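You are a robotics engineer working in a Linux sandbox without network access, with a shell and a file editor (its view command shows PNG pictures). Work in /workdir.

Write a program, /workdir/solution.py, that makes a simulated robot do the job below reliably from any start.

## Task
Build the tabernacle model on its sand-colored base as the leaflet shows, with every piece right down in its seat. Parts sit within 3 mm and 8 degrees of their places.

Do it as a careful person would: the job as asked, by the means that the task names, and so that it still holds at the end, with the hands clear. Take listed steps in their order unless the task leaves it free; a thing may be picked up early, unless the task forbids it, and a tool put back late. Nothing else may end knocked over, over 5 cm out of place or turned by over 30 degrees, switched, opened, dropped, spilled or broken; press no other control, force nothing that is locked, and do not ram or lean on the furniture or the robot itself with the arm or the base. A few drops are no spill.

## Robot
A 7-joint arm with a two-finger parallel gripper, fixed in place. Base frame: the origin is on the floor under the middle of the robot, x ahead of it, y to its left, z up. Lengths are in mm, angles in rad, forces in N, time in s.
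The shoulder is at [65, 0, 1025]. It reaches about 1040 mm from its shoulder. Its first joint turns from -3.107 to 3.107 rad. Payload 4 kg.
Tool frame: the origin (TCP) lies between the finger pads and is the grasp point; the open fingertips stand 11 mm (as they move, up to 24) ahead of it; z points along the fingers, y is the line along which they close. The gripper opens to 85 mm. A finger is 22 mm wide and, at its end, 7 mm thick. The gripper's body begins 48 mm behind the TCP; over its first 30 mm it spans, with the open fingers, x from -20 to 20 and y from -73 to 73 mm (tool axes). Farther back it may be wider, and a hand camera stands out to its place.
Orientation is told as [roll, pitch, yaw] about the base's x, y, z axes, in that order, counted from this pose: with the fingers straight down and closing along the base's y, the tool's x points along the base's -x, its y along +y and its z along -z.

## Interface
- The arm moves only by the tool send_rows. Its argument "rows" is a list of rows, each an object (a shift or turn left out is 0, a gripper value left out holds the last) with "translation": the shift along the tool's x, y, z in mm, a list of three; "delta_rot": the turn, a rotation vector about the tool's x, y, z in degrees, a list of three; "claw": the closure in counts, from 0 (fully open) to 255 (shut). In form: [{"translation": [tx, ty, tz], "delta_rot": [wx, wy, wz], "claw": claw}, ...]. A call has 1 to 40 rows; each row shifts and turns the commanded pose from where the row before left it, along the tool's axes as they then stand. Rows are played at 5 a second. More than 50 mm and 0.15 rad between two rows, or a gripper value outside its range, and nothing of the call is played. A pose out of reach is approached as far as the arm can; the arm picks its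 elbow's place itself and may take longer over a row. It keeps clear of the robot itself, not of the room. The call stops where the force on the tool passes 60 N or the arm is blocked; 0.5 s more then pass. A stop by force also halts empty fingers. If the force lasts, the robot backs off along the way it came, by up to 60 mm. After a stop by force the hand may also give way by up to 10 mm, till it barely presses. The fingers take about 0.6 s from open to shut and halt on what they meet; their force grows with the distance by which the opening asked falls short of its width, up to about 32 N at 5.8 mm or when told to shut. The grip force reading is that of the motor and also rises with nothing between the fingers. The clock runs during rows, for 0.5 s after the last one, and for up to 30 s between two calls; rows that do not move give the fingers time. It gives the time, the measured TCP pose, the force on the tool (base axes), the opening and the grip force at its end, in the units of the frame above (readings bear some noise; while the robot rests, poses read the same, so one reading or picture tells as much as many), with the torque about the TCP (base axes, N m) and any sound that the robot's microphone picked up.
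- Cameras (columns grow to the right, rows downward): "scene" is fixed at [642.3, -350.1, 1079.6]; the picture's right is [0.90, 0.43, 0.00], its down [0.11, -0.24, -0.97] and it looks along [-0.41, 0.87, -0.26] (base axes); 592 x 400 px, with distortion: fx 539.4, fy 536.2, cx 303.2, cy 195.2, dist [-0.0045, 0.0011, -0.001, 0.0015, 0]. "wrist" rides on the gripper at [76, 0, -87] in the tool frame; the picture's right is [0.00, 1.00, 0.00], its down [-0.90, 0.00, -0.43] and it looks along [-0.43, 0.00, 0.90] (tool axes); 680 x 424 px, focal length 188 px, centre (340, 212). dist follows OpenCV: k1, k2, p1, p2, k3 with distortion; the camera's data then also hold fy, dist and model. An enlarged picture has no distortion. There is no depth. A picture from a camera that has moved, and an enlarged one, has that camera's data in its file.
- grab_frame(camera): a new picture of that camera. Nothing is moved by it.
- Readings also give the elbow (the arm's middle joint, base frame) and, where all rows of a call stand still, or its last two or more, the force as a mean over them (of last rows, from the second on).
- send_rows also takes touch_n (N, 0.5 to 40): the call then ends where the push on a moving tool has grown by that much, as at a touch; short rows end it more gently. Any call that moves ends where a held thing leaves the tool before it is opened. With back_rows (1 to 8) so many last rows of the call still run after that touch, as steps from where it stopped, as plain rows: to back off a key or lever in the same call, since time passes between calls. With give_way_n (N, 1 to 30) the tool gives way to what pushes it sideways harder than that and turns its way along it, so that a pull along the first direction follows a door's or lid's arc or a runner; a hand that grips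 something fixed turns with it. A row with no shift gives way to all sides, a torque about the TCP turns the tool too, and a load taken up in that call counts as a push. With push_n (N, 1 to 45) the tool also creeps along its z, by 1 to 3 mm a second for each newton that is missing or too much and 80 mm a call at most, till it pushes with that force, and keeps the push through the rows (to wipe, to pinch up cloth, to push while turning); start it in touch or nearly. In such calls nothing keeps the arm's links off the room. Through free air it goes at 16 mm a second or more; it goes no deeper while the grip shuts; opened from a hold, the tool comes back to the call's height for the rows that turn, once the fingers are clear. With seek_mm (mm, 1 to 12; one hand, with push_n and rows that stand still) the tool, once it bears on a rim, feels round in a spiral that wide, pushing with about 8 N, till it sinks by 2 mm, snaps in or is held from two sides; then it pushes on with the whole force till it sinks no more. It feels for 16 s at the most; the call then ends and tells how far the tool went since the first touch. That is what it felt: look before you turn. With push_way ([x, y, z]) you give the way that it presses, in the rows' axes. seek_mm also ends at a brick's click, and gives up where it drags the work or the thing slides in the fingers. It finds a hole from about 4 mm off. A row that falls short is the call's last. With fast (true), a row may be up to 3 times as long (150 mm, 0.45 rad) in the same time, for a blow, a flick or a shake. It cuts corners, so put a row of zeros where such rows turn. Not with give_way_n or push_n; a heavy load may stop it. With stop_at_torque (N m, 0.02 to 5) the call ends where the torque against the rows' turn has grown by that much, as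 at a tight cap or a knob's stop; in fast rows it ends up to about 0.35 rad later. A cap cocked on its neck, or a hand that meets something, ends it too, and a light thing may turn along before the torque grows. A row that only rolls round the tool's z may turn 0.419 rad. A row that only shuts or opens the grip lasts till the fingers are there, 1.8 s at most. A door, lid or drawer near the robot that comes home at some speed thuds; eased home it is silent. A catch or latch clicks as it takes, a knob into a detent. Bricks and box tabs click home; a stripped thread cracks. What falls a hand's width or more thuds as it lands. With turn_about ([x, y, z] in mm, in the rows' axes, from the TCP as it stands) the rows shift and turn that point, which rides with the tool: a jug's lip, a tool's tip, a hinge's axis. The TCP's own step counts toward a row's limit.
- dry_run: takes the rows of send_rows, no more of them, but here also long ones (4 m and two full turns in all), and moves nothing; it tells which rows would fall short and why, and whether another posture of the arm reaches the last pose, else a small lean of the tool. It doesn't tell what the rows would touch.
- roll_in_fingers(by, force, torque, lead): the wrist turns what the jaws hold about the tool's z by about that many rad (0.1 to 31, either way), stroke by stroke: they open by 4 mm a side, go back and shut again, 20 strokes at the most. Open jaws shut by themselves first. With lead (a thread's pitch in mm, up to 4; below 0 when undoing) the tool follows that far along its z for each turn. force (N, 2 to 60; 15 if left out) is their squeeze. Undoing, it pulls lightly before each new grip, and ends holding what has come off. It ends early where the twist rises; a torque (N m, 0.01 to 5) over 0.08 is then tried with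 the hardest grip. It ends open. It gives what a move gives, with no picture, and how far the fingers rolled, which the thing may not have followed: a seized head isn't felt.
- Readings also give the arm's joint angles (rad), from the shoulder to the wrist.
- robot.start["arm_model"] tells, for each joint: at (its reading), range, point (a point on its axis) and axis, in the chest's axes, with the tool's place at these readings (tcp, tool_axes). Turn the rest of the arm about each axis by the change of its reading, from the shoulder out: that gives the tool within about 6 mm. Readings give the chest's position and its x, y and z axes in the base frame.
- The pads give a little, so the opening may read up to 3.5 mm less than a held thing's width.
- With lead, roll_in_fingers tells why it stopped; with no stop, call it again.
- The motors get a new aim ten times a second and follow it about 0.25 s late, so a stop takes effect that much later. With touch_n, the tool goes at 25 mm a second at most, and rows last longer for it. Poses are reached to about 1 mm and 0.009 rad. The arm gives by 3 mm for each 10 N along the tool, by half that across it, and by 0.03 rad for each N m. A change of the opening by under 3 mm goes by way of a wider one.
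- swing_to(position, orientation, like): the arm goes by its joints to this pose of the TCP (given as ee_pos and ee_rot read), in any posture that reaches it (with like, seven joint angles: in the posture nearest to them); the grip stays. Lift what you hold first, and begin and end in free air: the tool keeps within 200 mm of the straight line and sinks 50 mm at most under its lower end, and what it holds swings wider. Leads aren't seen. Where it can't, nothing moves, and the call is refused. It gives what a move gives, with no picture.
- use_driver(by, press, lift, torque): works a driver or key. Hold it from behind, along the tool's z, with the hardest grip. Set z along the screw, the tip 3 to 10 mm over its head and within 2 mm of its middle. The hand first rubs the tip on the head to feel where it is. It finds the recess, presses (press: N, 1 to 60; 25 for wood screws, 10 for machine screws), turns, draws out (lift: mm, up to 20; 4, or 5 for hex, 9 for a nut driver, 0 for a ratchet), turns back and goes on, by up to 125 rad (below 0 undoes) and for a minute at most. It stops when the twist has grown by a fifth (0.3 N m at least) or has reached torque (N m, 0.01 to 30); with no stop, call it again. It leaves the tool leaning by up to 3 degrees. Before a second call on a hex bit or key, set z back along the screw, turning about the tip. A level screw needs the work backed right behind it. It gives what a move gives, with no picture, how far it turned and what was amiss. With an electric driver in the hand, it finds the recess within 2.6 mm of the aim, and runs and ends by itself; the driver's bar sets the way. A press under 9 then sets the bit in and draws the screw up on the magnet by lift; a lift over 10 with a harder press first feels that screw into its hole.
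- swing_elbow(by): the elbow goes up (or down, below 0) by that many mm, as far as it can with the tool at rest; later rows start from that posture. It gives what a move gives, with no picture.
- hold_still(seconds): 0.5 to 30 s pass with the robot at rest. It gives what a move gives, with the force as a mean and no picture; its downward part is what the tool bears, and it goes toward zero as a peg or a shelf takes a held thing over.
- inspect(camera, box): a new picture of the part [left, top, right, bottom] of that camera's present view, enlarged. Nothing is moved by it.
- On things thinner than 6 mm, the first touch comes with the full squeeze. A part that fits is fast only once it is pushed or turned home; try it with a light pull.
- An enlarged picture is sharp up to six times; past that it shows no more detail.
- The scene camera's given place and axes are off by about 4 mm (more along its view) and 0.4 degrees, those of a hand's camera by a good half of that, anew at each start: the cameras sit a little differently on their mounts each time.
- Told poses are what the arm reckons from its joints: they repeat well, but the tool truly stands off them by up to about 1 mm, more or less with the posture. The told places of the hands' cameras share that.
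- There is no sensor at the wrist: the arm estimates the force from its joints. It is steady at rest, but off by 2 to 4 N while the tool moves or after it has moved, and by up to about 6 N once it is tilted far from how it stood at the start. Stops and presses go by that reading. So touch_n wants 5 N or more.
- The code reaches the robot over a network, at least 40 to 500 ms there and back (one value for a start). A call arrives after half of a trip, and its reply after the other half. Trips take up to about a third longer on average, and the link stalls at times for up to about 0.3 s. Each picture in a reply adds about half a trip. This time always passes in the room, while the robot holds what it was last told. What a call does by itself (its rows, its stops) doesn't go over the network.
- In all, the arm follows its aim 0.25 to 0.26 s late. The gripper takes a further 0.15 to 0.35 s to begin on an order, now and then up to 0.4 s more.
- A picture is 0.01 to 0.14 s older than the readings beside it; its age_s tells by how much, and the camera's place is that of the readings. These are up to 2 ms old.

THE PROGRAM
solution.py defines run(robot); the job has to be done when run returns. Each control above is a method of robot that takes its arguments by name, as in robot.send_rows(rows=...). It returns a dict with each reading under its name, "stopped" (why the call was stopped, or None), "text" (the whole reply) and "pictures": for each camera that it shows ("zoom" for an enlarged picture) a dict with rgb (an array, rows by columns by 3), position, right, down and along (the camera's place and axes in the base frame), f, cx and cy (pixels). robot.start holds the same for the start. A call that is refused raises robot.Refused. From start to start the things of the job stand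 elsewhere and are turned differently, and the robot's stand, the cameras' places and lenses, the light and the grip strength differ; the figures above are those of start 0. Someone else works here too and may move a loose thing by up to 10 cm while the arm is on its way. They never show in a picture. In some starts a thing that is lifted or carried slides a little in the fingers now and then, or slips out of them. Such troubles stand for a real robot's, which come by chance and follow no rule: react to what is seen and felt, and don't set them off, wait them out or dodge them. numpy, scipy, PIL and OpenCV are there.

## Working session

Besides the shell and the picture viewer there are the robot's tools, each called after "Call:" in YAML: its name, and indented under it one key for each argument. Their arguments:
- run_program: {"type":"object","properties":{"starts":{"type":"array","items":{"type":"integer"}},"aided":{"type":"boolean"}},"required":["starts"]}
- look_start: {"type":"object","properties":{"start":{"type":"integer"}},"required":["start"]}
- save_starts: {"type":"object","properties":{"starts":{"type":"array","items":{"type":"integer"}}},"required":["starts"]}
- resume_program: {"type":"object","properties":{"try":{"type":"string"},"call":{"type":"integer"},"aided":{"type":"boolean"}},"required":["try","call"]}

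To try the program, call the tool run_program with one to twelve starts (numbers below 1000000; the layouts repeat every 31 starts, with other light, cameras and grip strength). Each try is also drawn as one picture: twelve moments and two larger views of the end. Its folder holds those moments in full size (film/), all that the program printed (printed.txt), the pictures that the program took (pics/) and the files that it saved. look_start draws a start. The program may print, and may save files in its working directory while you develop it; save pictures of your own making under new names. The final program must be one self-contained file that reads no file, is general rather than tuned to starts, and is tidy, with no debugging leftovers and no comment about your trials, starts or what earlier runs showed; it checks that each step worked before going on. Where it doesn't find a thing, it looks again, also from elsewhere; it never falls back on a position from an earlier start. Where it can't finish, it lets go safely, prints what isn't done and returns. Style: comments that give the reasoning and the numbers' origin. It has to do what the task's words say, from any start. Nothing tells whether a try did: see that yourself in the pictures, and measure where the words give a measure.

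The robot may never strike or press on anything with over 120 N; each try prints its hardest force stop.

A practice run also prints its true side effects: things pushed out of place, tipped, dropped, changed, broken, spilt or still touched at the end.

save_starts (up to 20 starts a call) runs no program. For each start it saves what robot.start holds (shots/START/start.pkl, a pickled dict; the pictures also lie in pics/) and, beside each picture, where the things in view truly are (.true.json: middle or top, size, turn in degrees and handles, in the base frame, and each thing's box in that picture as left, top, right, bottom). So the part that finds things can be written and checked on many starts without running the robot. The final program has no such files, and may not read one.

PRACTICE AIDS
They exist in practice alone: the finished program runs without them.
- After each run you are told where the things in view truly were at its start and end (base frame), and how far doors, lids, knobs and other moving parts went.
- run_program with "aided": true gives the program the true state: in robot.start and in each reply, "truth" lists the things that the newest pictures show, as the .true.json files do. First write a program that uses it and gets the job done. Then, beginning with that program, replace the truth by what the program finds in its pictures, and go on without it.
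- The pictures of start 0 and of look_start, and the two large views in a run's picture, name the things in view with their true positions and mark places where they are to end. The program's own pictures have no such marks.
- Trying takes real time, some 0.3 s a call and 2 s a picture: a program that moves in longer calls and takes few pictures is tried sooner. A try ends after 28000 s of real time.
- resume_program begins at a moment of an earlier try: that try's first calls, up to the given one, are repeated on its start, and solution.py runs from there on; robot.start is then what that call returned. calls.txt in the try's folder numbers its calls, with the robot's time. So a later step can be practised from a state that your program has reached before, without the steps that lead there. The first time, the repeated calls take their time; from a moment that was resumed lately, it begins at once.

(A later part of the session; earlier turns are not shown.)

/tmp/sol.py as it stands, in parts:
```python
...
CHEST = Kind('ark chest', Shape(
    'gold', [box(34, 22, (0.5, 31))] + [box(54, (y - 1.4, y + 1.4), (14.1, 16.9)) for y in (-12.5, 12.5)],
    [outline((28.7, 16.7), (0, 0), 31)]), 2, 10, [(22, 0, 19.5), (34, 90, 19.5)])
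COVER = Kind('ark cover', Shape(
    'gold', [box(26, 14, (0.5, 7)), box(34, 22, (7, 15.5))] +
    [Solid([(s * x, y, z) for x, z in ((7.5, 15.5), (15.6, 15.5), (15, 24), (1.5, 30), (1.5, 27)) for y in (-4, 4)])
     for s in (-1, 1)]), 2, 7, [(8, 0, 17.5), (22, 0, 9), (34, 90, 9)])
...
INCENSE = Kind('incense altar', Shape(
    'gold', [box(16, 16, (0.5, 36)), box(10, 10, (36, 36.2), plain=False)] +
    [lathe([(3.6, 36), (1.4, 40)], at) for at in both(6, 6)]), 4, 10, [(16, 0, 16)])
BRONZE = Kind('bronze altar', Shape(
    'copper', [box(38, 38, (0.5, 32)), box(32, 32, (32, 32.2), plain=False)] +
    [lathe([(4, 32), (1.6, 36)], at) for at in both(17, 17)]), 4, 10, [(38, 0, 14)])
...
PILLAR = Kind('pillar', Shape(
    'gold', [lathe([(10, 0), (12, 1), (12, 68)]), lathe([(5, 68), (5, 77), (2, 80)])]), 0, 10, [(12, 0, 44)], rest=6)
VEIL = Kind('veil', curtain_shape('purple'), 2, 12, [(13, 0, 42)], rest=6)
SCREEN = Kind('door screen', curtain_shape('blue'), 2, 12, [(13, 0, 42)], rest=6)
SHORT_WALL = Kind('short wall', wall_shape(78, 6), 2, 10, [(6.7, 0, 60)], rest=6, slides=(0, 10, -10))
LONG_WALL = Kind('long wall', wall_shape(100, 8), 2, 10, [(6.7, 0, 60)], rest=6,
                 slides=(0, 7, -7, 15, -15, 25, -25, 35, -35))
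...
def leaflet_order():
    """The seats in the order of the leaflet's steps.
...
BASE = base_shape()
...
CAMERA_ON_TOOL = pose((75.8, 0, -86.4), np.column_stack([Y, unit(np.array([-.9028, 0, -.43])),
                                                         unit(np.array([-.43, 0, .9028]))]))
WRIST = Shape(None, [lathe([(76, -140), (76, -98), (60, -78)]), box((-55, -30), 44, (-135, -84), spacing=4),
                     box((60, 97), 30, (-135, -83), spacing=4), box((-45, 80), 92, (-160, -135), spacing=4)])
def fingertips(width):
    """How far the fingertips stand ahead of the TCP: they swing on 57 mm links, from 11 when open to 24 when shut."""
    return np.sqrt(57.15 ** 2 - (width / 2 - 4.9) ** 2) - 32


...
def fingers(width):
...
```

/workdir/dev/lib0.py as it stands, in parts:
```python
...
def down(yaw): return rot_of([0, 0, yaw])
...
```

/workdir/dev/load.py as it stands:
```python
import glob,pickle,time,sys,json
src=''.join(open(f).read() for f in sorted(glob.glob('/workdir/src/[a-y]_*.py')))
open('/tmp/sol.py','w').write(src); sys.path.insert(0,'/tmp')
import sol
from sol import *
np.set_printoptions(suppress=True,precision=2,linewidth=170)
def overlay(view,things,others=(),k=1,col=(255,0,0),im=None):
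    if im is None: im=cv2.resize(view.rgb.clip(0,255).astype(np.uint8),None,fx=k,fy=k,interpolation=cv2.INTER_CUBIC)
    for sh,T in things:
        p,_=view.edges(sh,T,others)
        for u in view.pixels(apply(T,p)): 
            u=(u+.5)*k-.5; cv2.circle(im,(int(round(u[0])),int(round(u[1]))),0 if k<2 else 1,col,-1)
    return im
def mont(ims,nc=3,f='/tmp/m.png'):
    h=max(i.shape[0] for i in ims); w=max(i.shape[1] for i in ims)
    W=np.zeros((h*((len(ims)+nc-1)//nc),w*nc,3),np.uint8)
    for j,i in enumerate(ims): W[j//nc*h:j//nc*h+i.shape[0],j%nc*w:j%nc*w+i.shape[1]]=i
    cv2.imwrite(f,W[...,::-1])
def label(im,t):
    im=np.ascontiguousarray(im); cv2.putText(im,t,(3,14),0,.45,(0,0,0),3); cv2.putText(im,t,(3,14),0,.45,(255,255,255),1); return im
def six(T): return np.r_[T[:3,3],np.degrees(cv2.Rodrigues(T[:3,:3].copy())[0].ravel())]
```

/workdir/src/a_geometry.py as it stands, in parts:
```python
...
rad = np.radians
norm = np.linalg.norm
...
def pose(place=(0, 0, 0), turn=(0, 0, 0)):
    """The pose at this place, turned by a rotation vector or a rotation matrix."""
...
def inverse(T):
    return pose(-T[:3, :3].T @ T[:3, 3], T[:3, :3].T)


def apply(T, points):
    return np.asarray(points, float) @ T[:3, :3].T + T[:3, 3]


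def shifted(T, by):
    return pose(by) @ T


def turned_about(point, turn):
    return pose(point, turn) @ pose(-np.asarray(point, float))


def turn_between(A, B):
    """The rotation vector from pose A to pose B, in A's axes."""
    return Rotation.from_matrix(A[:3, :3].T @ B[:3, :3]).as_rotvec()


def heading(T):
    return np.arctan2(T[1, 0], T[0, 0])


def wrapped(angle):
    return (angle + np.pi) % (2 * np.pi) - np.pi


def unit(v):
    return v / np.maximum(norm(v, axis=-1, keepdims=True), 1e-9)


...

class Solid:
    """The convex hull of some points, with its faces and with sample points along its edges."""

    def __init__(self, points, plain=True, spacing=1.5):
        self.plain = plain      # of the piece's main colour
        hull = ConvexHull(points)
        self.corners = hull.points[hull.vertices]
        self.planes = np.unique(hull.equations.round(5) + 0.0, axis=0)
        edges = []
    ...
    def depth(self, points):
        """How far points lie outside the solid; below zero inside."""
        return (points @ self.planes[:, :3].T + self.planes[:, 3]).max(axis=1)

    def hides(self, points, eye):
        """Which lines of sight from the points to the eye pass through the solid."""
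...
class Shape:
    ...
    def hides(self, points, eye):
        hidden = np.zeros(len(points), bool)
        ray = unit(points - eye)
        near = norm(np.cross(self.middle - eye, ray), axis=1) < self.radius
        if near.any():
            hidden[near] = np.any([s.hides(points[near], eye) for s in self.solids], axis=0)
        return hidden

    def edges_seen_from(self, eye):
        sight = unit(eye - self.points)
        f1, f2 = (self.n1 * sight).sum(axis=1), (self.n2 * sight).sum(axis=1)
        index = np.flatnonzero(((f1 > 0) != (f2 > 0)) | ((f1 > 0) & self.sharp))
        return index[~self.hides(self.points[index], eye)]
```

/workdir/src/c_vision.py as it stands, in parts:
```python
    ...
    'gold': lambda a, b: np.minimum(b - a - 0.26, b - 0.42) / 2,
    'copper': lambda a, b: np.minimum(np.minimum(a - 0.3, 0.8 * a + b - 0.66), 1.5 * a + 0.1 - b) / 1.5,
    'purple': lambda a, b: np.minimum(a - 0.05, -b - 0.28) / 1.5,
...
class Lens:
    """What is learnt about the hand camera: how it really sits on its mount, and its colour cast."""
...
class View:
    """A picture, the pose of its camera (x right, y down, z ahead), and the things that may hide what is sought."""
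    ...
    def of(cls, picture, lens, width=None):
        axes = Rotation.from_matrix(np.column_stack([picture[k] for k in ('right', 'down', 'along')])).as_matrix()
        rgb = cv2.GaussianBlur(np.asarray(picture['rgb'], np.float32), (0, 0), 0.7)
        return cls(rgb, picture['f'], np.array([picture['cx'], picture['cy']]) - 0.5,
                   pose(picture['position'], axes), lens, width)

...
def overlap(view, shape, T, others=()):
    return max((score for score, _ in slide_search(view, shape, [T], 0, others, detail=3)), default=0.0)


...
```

View /tmp/m.png

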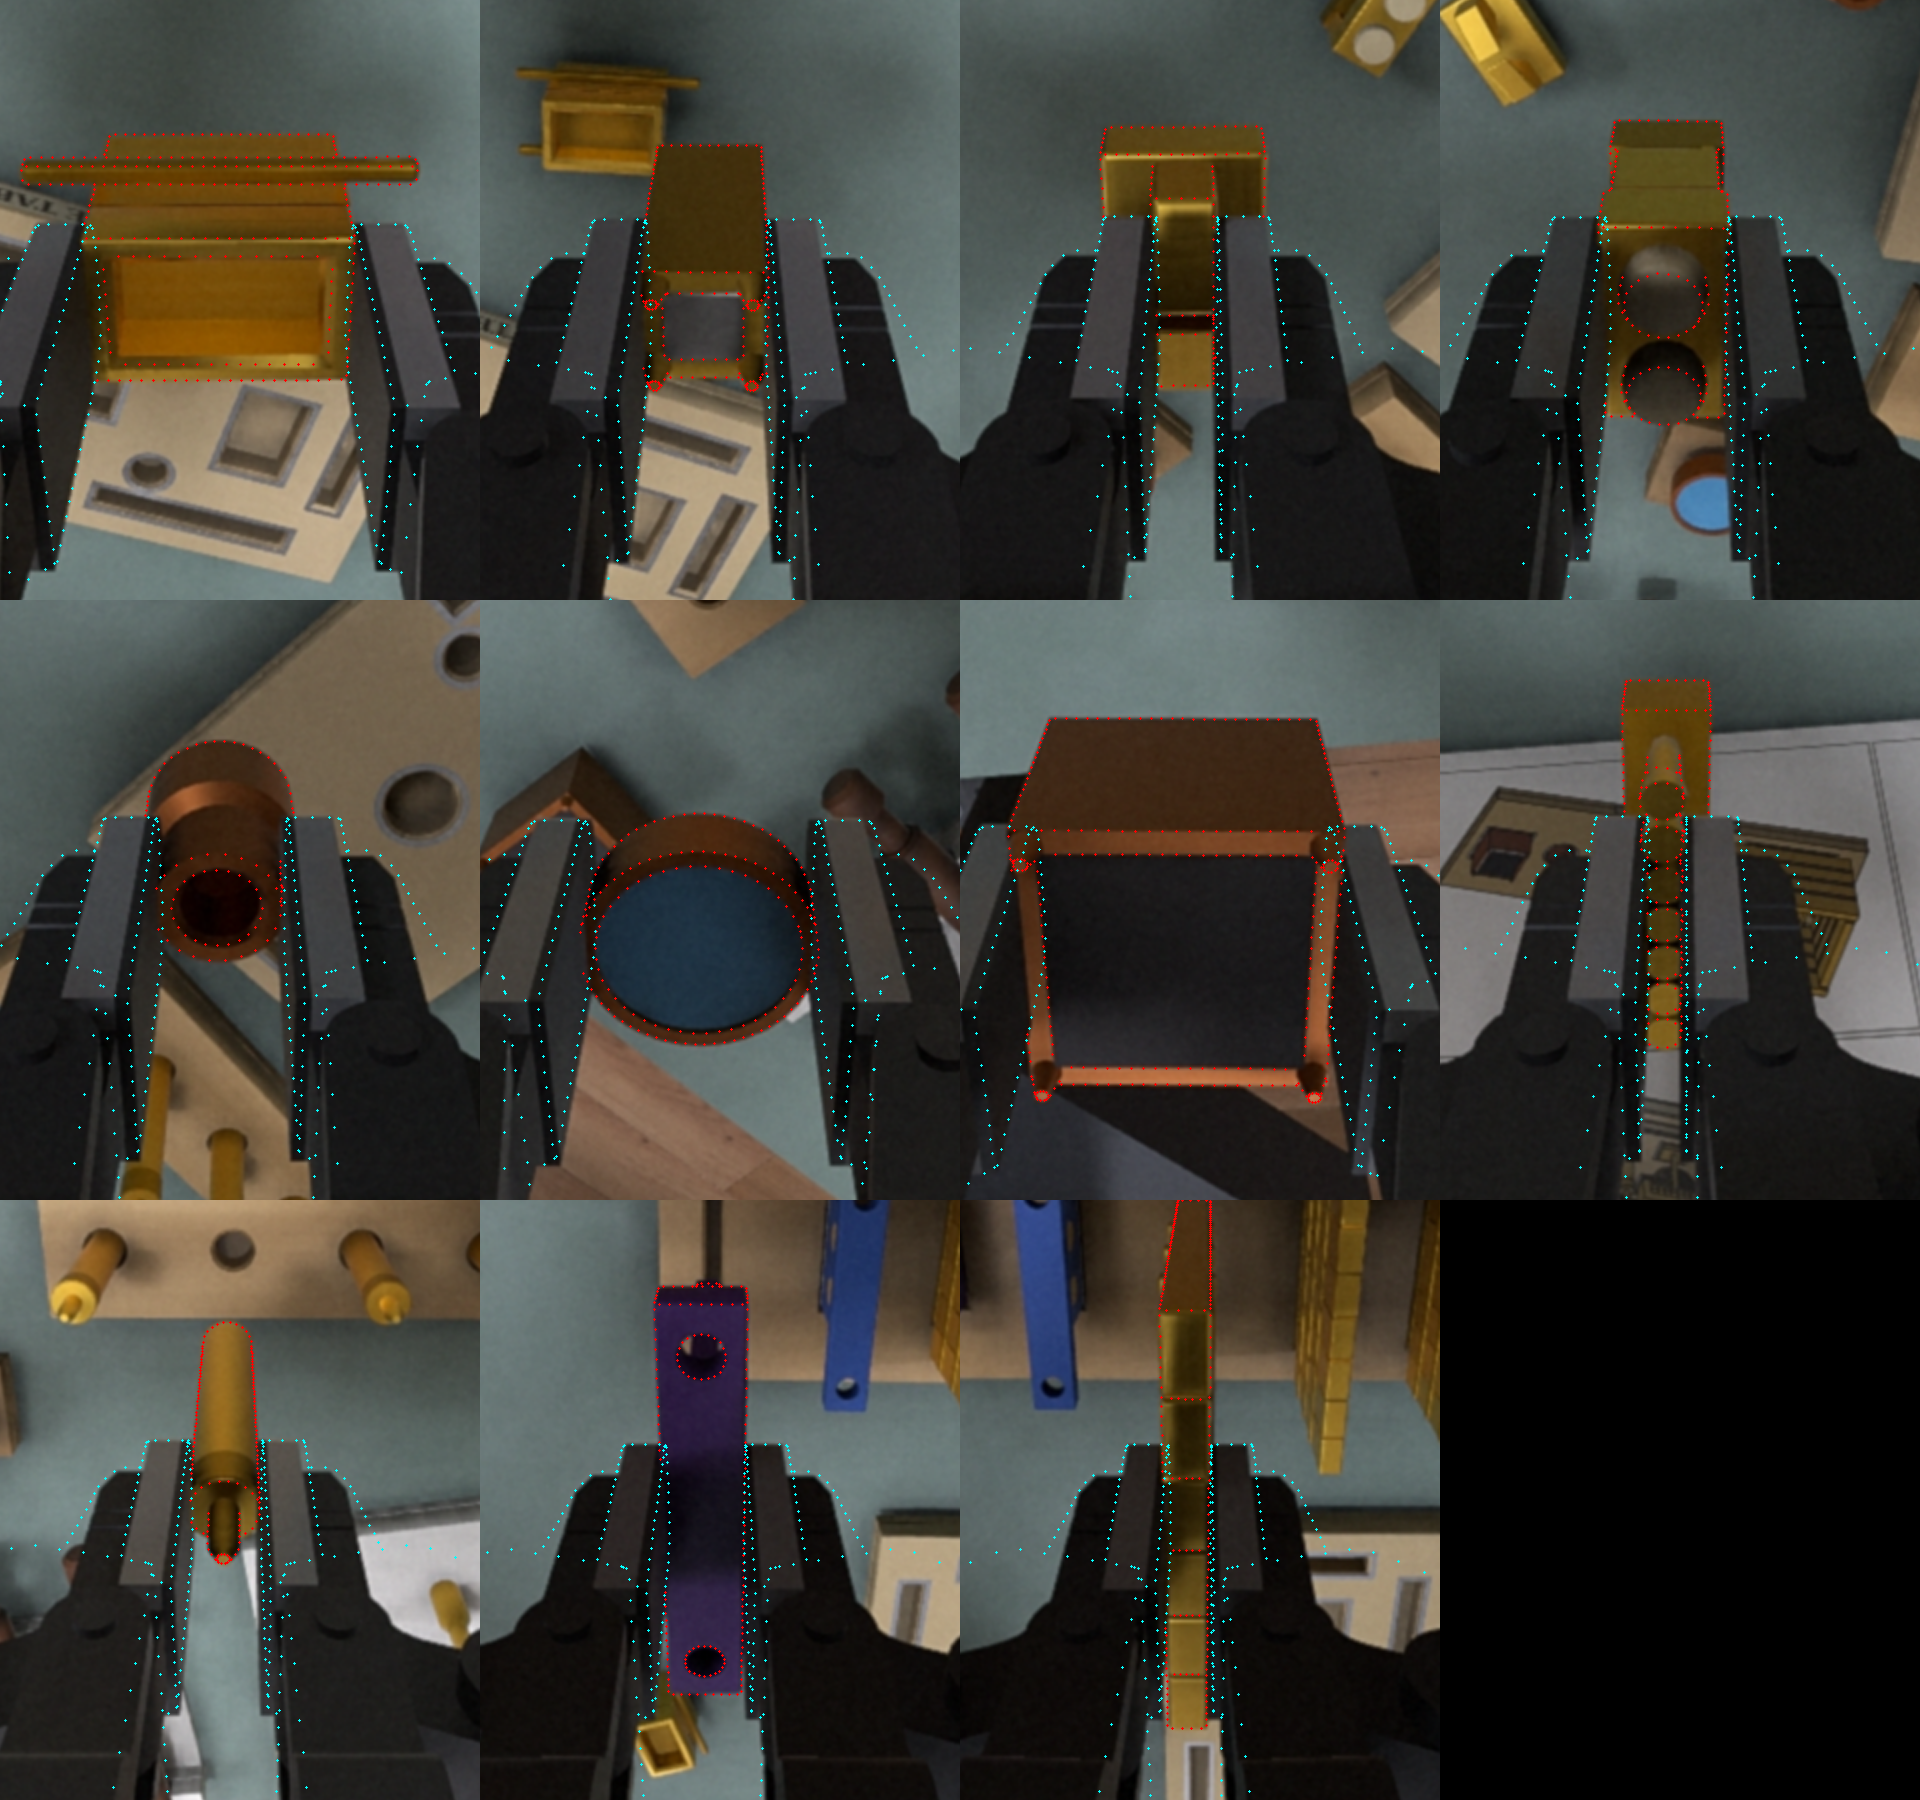

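```bash
cd /workdir; python3 - <<'E'
s=open('src/c_vision.py').read()
s=s.replace("np.minimum(np.minimum(a - 0.3, 0.8 * a + b - 0.66), 1.5 * a + 0.1 - b) / 1.5","np.minimum(np.minimum(a - 0.26, 0.8 * a + b - 0.64), 1.5 * a + 0.22 - b) / 1.5")
open('src/c_vision.py','w').write(s)
s=open('src/a_geometry.py').read()
s=s.replace('''    def edges_seen_from''','''    def distance(self, points):
        """From the shape to the nearest of these points, up to ROOM_ENOUGH."""
        near = points[np.all((points > self.low - ROOM_ENOUGH) & (points < self.high + ROOM_ENOUGH), axis=1)]
        return min(ROOM_ENOUGH, *[s.depth(near).min() for s in self.solids]) if len(near) else ROOM_ENOUGH

    def edges_seen_from''')
s=s.replace('''class Solid:''','''ROOM_ENOUGH = 12.0      # gaps wider than this are all the same


class Solid:''',1)
s+='''
def gap(movers, things):
    """The least room between two sets of (shape, pose) pairs; below zero if they overlap."""
    least = ROOM_ENOUGH
    for (a, A), (b, B) in itertools.product(movers, things):
        if norm(apply(A, a.middle) - apply(B, b.middle)) < a.radius + b.radius + least:
            b_in_a = inverse(A) @ B
            least = min(least, a.distance(apply(b_in_a, b.points)), b.distance(apply(inverse(b_in_a), a.points)))
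    return least

'''
open('src/a_geometry.py','w').write(s)
E
cat > src/d_arm.py <<'E'

# -------------------------------------------------------------------------------------------------------- the arm

# From the arm's model: the shoulder's place, the two links, and the way from the wrist's centre to the TCP.
SHOULDER = np.array([60.0, 0, 1025])
UPPER_ARM, FOREARM, WRIST_BACK = 420.8, 314.3, 309.5
REACH = 727             # of the wrist's centre; 8 mm short of a straight elbow
DOWN = pose(turn=np.diag([-1.0, 1, -1]))
TOUCH = 7               # N; the force reading is off by up to 4 N in motion


class Trouble(Exception):
    """A step didn't work; looking again may put it right."""


def pointing(yaw, tilt=0.0):
    """The tool pointing down. A tilt above zero turns it about the closing line so that the camera rises."""
    return pose(turn=Z * yaw) @ pose(turn=Y * tilt) @ DOWN


def azimuth(point):
    return np.arctan2(point[1] - SHOULDER[1], point[0] - SHOULDER[0])


def within_reach(T, pivot):
    """The tool pose, leant about a point of the tool just as far as it takes for the arm to reach it."""
    point = apply(T, pivot)
    to_wrist, to_shoulder = apply(T, -WRIST_BACK * Z) - point, SHOULDER - point
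    a, b = norm(to_wrist), norm(to_shoulder)
    excess = np.arccos(np.clip(to_wrist @ to_shoulder / (a * b), -1, 1)) - \
        np.arccos(np.clip((a * a + b * b - REACH ** 2) / (2 * a * b), -1, 1))
    return turned_about(point, unit(np.cross(to_wrist, to_shoulder)) * excess) @ T if excess > 0 else T


def wrist_joints(T):
    """The wrist's bend and the last joint's angle at this tool pose, with the elbow up."""
    wrist = apply(T, -WRIST_BACK * Z) - SHOULDER
    side = unit(np.cross(Z, wrist))
    corner = np.arccos(np.clip((FOREARM ** 2 + wrist @ wrist - UPPER_ARM ** 2) / (2 * FOREARM * norm(wrist)), -1, 1))
    forearm = apply(pose(turn=side * corner), unit(wrist))
    hinge = np.cross(forearm, T[:3, 2])
    hinge = hinge if hinge @ side >= 0 else -hinge
    return np.arccos(np.clip(forearm @ T[:3, 2], -1, 1)), np.arctan2(hinge @ T[:3, 0], -hinge @ T[:3, 1])


def split(T):
    """A tool pose's lean from the vertical, as a rotation vector, and the yaw that is left."""
    axis = np.cross(-Z, T[:3, 2])
    lean = unit(axis) * np.arctan2(norm(axis), -T[2, 2])
    return lean, heading(pose(turn=-lean) @ T @ DOWN)


def path(A, B, pivot, step):
    """Tool poses from A to B. The pivot goes round the shoulder, and the last joint never through its stop."""
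    a, b = apply(A, pivot) - SHOULDER, apply(B, pivot) - SHOULDER
    (lean_a, yaw_a), (lean_b, yaw_b) = split(A), split(B)
    start, swing = np.arctan2(a[1], a[0]), wrapped(np.arctan2(b[1], b[0]) - np.arctan2(a[1], a[0]))
    joint_turn = wrist_joints(B)[1] - wrist_joints(A)[1]
    turn = swing + joint_turn + wrapped(yaw_b - yaw_a - swing - joint_turn)
    if norm(b - a) < 100 and abs(wrapped(turn)) < 0.3:
        turn = wrapped(turn)
    lever = norm(pivot) * norm(lean_b - lean_a)
    count = int(np.ceil(max((norm(b - a) + lever) / step, np.hypot(turn, norm(lean_b - lean_a)) / 0.125, 1e-6)))
    poses = []
    for s in np.arange(1, count + 1) / count:
        radius, angle = (1 - s) * norm(a[:2]) + s * norm(b[:2]), start + s * swing
        point = SHOULDER + (radius * np.cos(angle), radius * np.sin(angle), (1 - s) * a[2] + s * b[2])
        T = pose(point, (1 - s) * lean_a + s * lean_b) @ pointing(yaw_a + s * turn) @ pose(-pivot)
        poses.append(within_reach(T, pivot))
    return poses


def rows_between(A, B):
    """Rows from one pose to the next: one, or more where it would pass a row's limits of 50 mm and 0.15 rad."""
    turn, shift = turn_between(A, B), apply(inverse(A), B[:3, 3])
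    count = int(max(norm(shift) / 49, norm(turn) / 0.145)) + 1
    return [{'translation': (shift @ pose(turn=turn * i / count)[:3, :3] / count).tolist(),
             'delta_rot': np.degrees(turn / count).tolist()} for i in range(count)]


def claw(width):
    return int(round(np.clip(255 * (1 - width / 85), 0, 255)))


class Arm:
    def __init__(self, robot):
        self.robot, self.lens = robot, Lens()
        self.reading = robot.start
        self.pivot = 20 * Z     # the point of the tool that moves straight: the fingertips, or the held piece's foot

    @property
    def tool(self):
        return pose(self.reading['ee_pos'], Rotation.from_euler('xyz', self.reading['ee_rot']).as_matrix()) @ DOWN

    @property
    def width(self):
        return self.reading['gripper_width']

    def send(self, rows, **options):
        """Plays the rows; tells whether they ran to their end."""
        for first in range(0, len(rows), 40):
            self.reading = self.robot.send_rows(rows=rows[first:first + 40], **options)
            if self.reading['stopped']:
                return False
        return True

    def reach(self, *targets, step=40, opening=None, settle=3, **options):
        """Goes through the poses, from where the tool is measured to be; tells whether it came to the last."""
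        rows, last = [], self.tool
        for target in targets:
            for T in path(last, target, self.pivot, step):
                rows += rows_between(last, T)
                last = T
            rows.append({})     # a pause, so that the corner isn't cut
        rows += [{} for _ in range(settle - 1)]
        if opening is not None:
            rows[0]['claw'] = claw(opening)
        return self.send(rows, **options) and norm(self.tool[:3, 3] - last[:3, 3]) < 8

    def move(self, *targets, **options):
        if not self.reach(*targets, **options):
            raise Trouble(f"the arm didn't arrive ({self.reading['stopped'] or 'it fell short'})")

    def set_opening(self, width):
        self.send([{'claw': claw(width)}, {}, {}])

    def look(self, points=None, zoom=1.0):
        """A picture of the hand camera, enlarged up to `zoom` times as long as it still shows all the points."""
        size = np.array(self.robot.start['pictures']['wrist']['rgb'].shape[1::-1])
        middle = size / 2
        if points is not None:
            wide = self.robot.start['pictures']['wrist']
            local = apply(inverse(self.tool @ CAMERA_ON_TOOL @ self.lens.mount), np.reshape(points, (-1, 3)))
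            uv = np.clip((wide['cx'], wide['cy']) + wide['f'] * local[:, :2] / np.maximum(local[:, 2:], 1), 0, size)
            zoom = max(1, min(zoom, *(size / (np.ptp(uv, axis=0) + 14))))
            middle = np.clip((uv.min(axis=0) + uv.max(axis=0)) / 2, size / zoom / 2, size - size / zoom / 2)
        box = np.round([*(middle - size / zoom / 2), *(middle + size / zoom / 2)]).astype(int)
        reply = self.robot.inspect(camera='wrist', box=box.tolist())
        self.reading = {**self.reading, **reply}
        return View.of(reply['pictures']['zoom'], self.lens, self.width)


def viewpoint(point, distance, around=180, tilt=0):
    """The tool pose that shows a point in the clear middle of the picture, 6 degrees off the tool's axis.

    With around = 180 degrees the camera is on the side away from the robot, and the last joint in mid range.
    """
    turn = pointing(azimuth(point) - rad(around), rad(tilt))
    sight = np.array([-np.sin(rad(6)), 0, np.cos(rad(6))])
    return pose(point) @ turn @ pose(-CAMERA_ON_TOOL[:3, 3] - distance * sight)

E
cat > src/e_plan.py <<'E'

# ----------------------------------------------------------------------------------------------- choosing a grip

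FOOT_POINT = 5 * Z      # of a piece: halfway down its seat, where it pivots if it is leant
LEAN_LIMIT = 4.0        # degrees; 0.6 mm of play a side over a seat's 10 mm depth allows 6.8
PLAY_TO_TAKE, PLAY_TO_LEAVE = 6.0, 3.5      # between each pad and the piece, before the grip and after it


@dataclass
class Surroundings:
    things: list            # (shape, pose) of all that is known
    table_z: float
    clutter: np.ndarray     # points on what else stands about; their heights are guessed

    def room(self, movers):
        lowest = min(apply(T, shape.corners)[:, 2].min() for shape, T in movers)
        return min(gap(movers, self.things), lowest - self.table_z)

    def crowding(self, movers):
        """A mild cost for coming near the clutter."""
        return sum(ROOM_ENOUGH - shape.distance(apply(inverse(T), self.clutter)) for shape, T in movers) / 10


def hand_at(T, opening):
    return [(fingers(round(opening)), T), (WRIST, T)]


@dataclass
class Grip:
    width: float
    piece: np.ndarray       # the piece's pose in the tool's frame
    cost: float

    @property
    def pivot(self):
        return apply(self.piece, FOOT_POINT)

    def tool_for(self, T):
        return T @ inverse(self.piece)


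def grips_of(kind):
    """All the ways to hold a piece. Straight from above is best; a tilt gains reach, or room beside a neighbour."""
    for rank, (width, turn, height) in enumerate(kind.grips):
        for slide, tilt in itertools.product(kind.slides, (0, 10, -10, 20, -20, 30, -30, 38, 45)):
            # The pads turn about a point 8 mm behind their ends; their rounded corners stay above `height`.
            centre = height + 5 + 3 * np.cos(rad(tilt)) + 6 * abs(np.sin(rad(tilt)))
            tool = pose(turn=Z * rad(turn)) @ pose((slide, 0, centre)) @ pointing(0, rad(tilt)) @ \
                pose(Z * (8 - fingertips(width)))
            yield Grip(width, inverse(tool), 0.6 * rank + 0.06 * abs(slide) + (0.06 if tilt > 0 else -0.12) * tilt)


def likenesses(kind, T):
    """The poses in which the piece looks just as it does at T."""
    count = kind.turns or 16
    return [T @ pose(turn=Z * 2 * np.pi * i / count) for i in range(count)]


def opening_for(grip, T, play):
    """The opening that leaves this play at both pads, also where the hand has to lean and the piece stands upright."""
    tool = grip.tool_for(T)
    tips = Z * fingertips(grip.width)
    aside = apply(inverse(tool) @ within_reach(tool, grip.pivot), tips)[1]
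    return grip.width + 2 * (play + abs(aside))


def stance_cost(kind, grip, T, play, around, bound):
    """What speaks against the hand standing at a piece that is at T; infinite if it can't, or if over the bound."""
    upright = grip.tool_for(T)
    tool = within_reach(upright, grip.pivot)
    lean = np.degrees(norm(turn_between(upright, tool)))
    bend, last_joint = wrist_joints(tool)
    # The last joint stops at 3.05 and the wrist at 2.04; the elbow's swivel, which the arm picks, takes some of that.
    if lean > LEAN_LIMIT or abs(last_joint) > 2.65 or bend > 1.95:
        return np.inf
    cost = lean + 0.15 * abs(last_joint) + 8 * max(0.0, 0.5 - bend) * (1 + tool[2, 2] > 0.01)
    if cost >= bound:
        return np.inf
    opening = opening_for(grip, T, play)
    room = ROOM_ENOUGH
    for rise in (0, 15, 35):
        room = min(room, around.room(hand_at(shifted(tool, rise * Z), opening)))
        if room < 1.5:
            return np.inf
    sights = apply(T, kind.shape.points[::12])
    eye = apply(tool, CAMERA_ON_TOOL[:3, 3])
    hidden = np.any([shape.hides(apply(inverse(P), sights + 15 * Z), apply(inverse(P), eye))
                     for shape, P in around.things], axis=0)
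    return cost + 0.08 * max(0.0, 9 - room) ** 2 + 5 * hidden.mean() + around.crowding(hand_at(tool, opening))


def best_stance(kind, grip, T, play, around, bound=np.inf):
    """The least cost among the piece's likenesses at T, and that likeness."""
    best = bound, None
    for like in likenesses(kind, T):
        cost = stance_cost(kind, grip, like, play, around, best[0])
        if cost < best[0]:
            best = cost, like
    return best


@dataclass
class Plan:
    grip: Grip
    start: np.ndarray       # the piece's pose where it is taken
    goal: np.ndarray
    cost: float


def plan_transfer(kind, start, goal, around):
    """The best grip that suits both ends, or None."""
    best = None
    for grip in sorted(grips_of(kind), key=lambda g: g.cost):
        bound = (best.cost if best else np.inf) - grip.cost
        if bound <= 0:
            break
        taking, at_start = best_stance(kind, grip, start, PLAY_TO_TAKE, around, bound)
        if at_start is not None:
            leaving, at_goal = best_stance(kind, grip, goal, PLAY_TO_LEAVE, around, bound - taking)
            if at_goal is not None:
                best = Plan(grip, at_start, at_goal, grip.cost + taking + leaving)
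    return best

E
cat > dev/t_plan.py <<'E'
from load import *
names={'ark chest':CHEST,'winged ark cover':COVER,'incense altar':INCENSE,'bronze altar':BRONZE,'pillar':PILLAR,'veil':VEIL,'door screen':SCREEN,'short wall':SHORT_WALL,'long wall':LONG_WALL}
for s in eval(sys.argv[1]):
    tr=[]
    for f in glob.glob(f'/workdir/shots/{s}/pics/*.true.json'):
        j=json.load(open(f)); j=j if isinstance(j,list) else j['things']
        tr+=[t for t in j if not any(t['centre']==u['centre'] for u in tr)]
    b=[t for t in tr if t['name']=='tabernacle base'][0]; B=pose((*b['centre'][:2],758),Z*rad(b['yaw']))
    loose=[(names[t['name']],pose((*t['centre'][:2],t['foot_top_z'][0]),Z*rad(t['yaw']+90*(t['name'] in('ark chest','winged ark cover'))))) for t in tr if t['name'] in names]
    placed=[]; out=[]; t0=time.time()
    for seat in leaflet_order():
        c=sorted([p for p in loose if p[0] is seat.kind],key=lambda p:norm(p[1][:2,3]-SHOULDER[:2]))
        p=c[0] if c else (seat.kind,B@pose((0,-150,-18+seat.kind.rest)))
        loose=[q for q in loose if q is not p]
        ar=Surroundings([(BASE,B)]+[(k.laid_out,T) for k,T in loose]+placed,740,np.zeros((0,3)))
        pl=plan_transfer(seat.kind,p[1],B@seat.pose,ar)
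        if pl is None: out.append(seat.kind.name+' NONE')
        else:
            g=pl.grip; tl=inverse(g.piece); tilt=round(np.degrees(np.arccos(np.clip(-tl[2,2],-1,1)))*np.sign(tl[2,0]))
            le=[np.degrees(norm(turn_between(g.tool_for(T),within_reach(g.tool_for(T),g.pivot)))) for T in (pl.start,pl.goal)]
            if pl.cost>2.5 or tilt: out.append(f"{seat.kind.name[:6]} c{pl.cost:.1f} w{g.width} t{tilt} s{apply(tl,Z*(fingertips(g.width)-8))[0]:.0f} l{le[0]:.1f}/{le[1]:.1f}")
        placed.append((seat.kind.seated,B@seat.pose))
    print(s,'%.0fs'%(time.time()-t0),' | '.join(out),flush=True)
E
cd dev; (python3 t_plan.py "range(0,20,2)" > /tmp/p0 & python3 t_plan.py "range(1,20,2)" > /tmp/p1; wait); cat /tmp/p0 /tmp/p1
```

```text
0 2s door s c2.9 w13 t0 s0 l0.0/0.0 | long w c1.1 w6.7 t10 s-0 l0.0/0.0
2 1s long w c1.5 w6.7 t10 s-7 l0.0/0.0 | long w c1.7 w6.7 t20 s0 l0.0/0.0
4 1s door s c2.7 w13 t0 s0 l0.0/0.0
6 2s door s c2.7 w13 t0 s0 l0.0/0.0 | long w c1.6 w6.7 t20 s0 l0.0/0.0 | long w c4.7 w6.7 t30 s7 l0.8/1.1 | long w c8.6 w6.7 t45 s15 l3.9/0.0
8 1s door s c2.8 w13 t0 s0 l0.0/0.0
10 1s pillar c0.8 w12 t10 s0 l0.0/0.0 | door s c2.6 w13 t0 s0 l0.0/0.0 | long w c1.1 w6.7 t10 s-0 l0.0/0.0
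12 1s door s c2.8 w13 t0 s0 l0.0/0.0
14 1s incens c1.7 w16 t10 s-0 l0.0/0.0 | pillar c0.6 w12 t10 s0 l0.0/0.0 | pillar c0.7 w12 t10 s0 l0.0/0.0 | long w c1.1 w6.7 t10 s-0 l0.0/0.0
16 1s door s c2.9 w13 t0 s0 l0.0/0.0
18 2s long w c1.5 w6.7 t10 s-7 l0.0/0.0 | long w c1.2 w6.7 t10 s-0 l0.0/0.1 | long w c2.6 w6.7 t20 s7 l0.0/0.5 | long w c3.4 w6.7 t38 s-0 l0.5/0.0
1 2s pillar c0.7 w12 t10 s0 l0.0/0.0 | door s c2.9 w13 t0 s0 l0.0/0.0 | long w c1.5 w6.7 t10 s7 l0.0/0.0 | long w c2.3 w6.7 t30 s-0 l0.0/0.0
3 1s lampstand NONE | bread table NONE | long w c1.1 w6.7 t10 s-0 l0.0/0.0
5 1s 
7 3s pillar c0.7 w12 t10 s0 l0.0/0.0 | pillar c0.6 w12 t10 s0 l0.0/0.0 | pillar c0.8 w12 t10 s0 l0.0/0.0 | door s c2.9 w13 t0 s0 l0.0/0.0 | long w c4.7 w6.7 t0 s-7 l0.0/3.9 | long w c3.7 w6.7 t0 s0 l0.0/3.3 | long w c2.1 w6.7 t20 s7 l0.0/0.0 | long w c3.6 w6.7 t45 s-0 l0.3/0.0
9 1s door s c2.9 w13 t0 s0 l0.0/0.0 | long w c1.6 w6.7 t10 s7 l0.1/0.0
11 1s door s c2.6 w13 t0 s0 l0.0/0.0 | long w c1.0 w6.7 t10 s-0 l0.0/0.0 | long w c2.1 w6.7 t20 s7 l0.0/0.0 | long w c2.7 w6.7 t30 s7 l0.0/0.0
13 1s door s c2.9 w13 t0 s0 l0.0/0.0
15 1s pillar c0.6 w12 t10 s0 l0.0/0.0 | pillar c0.7 w12 t10 s0 l0.0/0.0
17 1s ark co c0.8 w8 t10 s0 l0.0/0.0 | long w c1.0 w6.7 t10 s-0 l0.0/0.0 | long w c2.1 w6.7 t20 s7 l0.0/0.0 | long w c2.3 w6.7 t30 s-0 l0.0/0.0
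19 1s door s c3.5 w13 t0 s0 l0.0/0.0 | long w c1.5 w6.7 t10 s-7 l0.0/0.0 | long w c1.7 w6.7 t20 s0 l0.0/0.0
```

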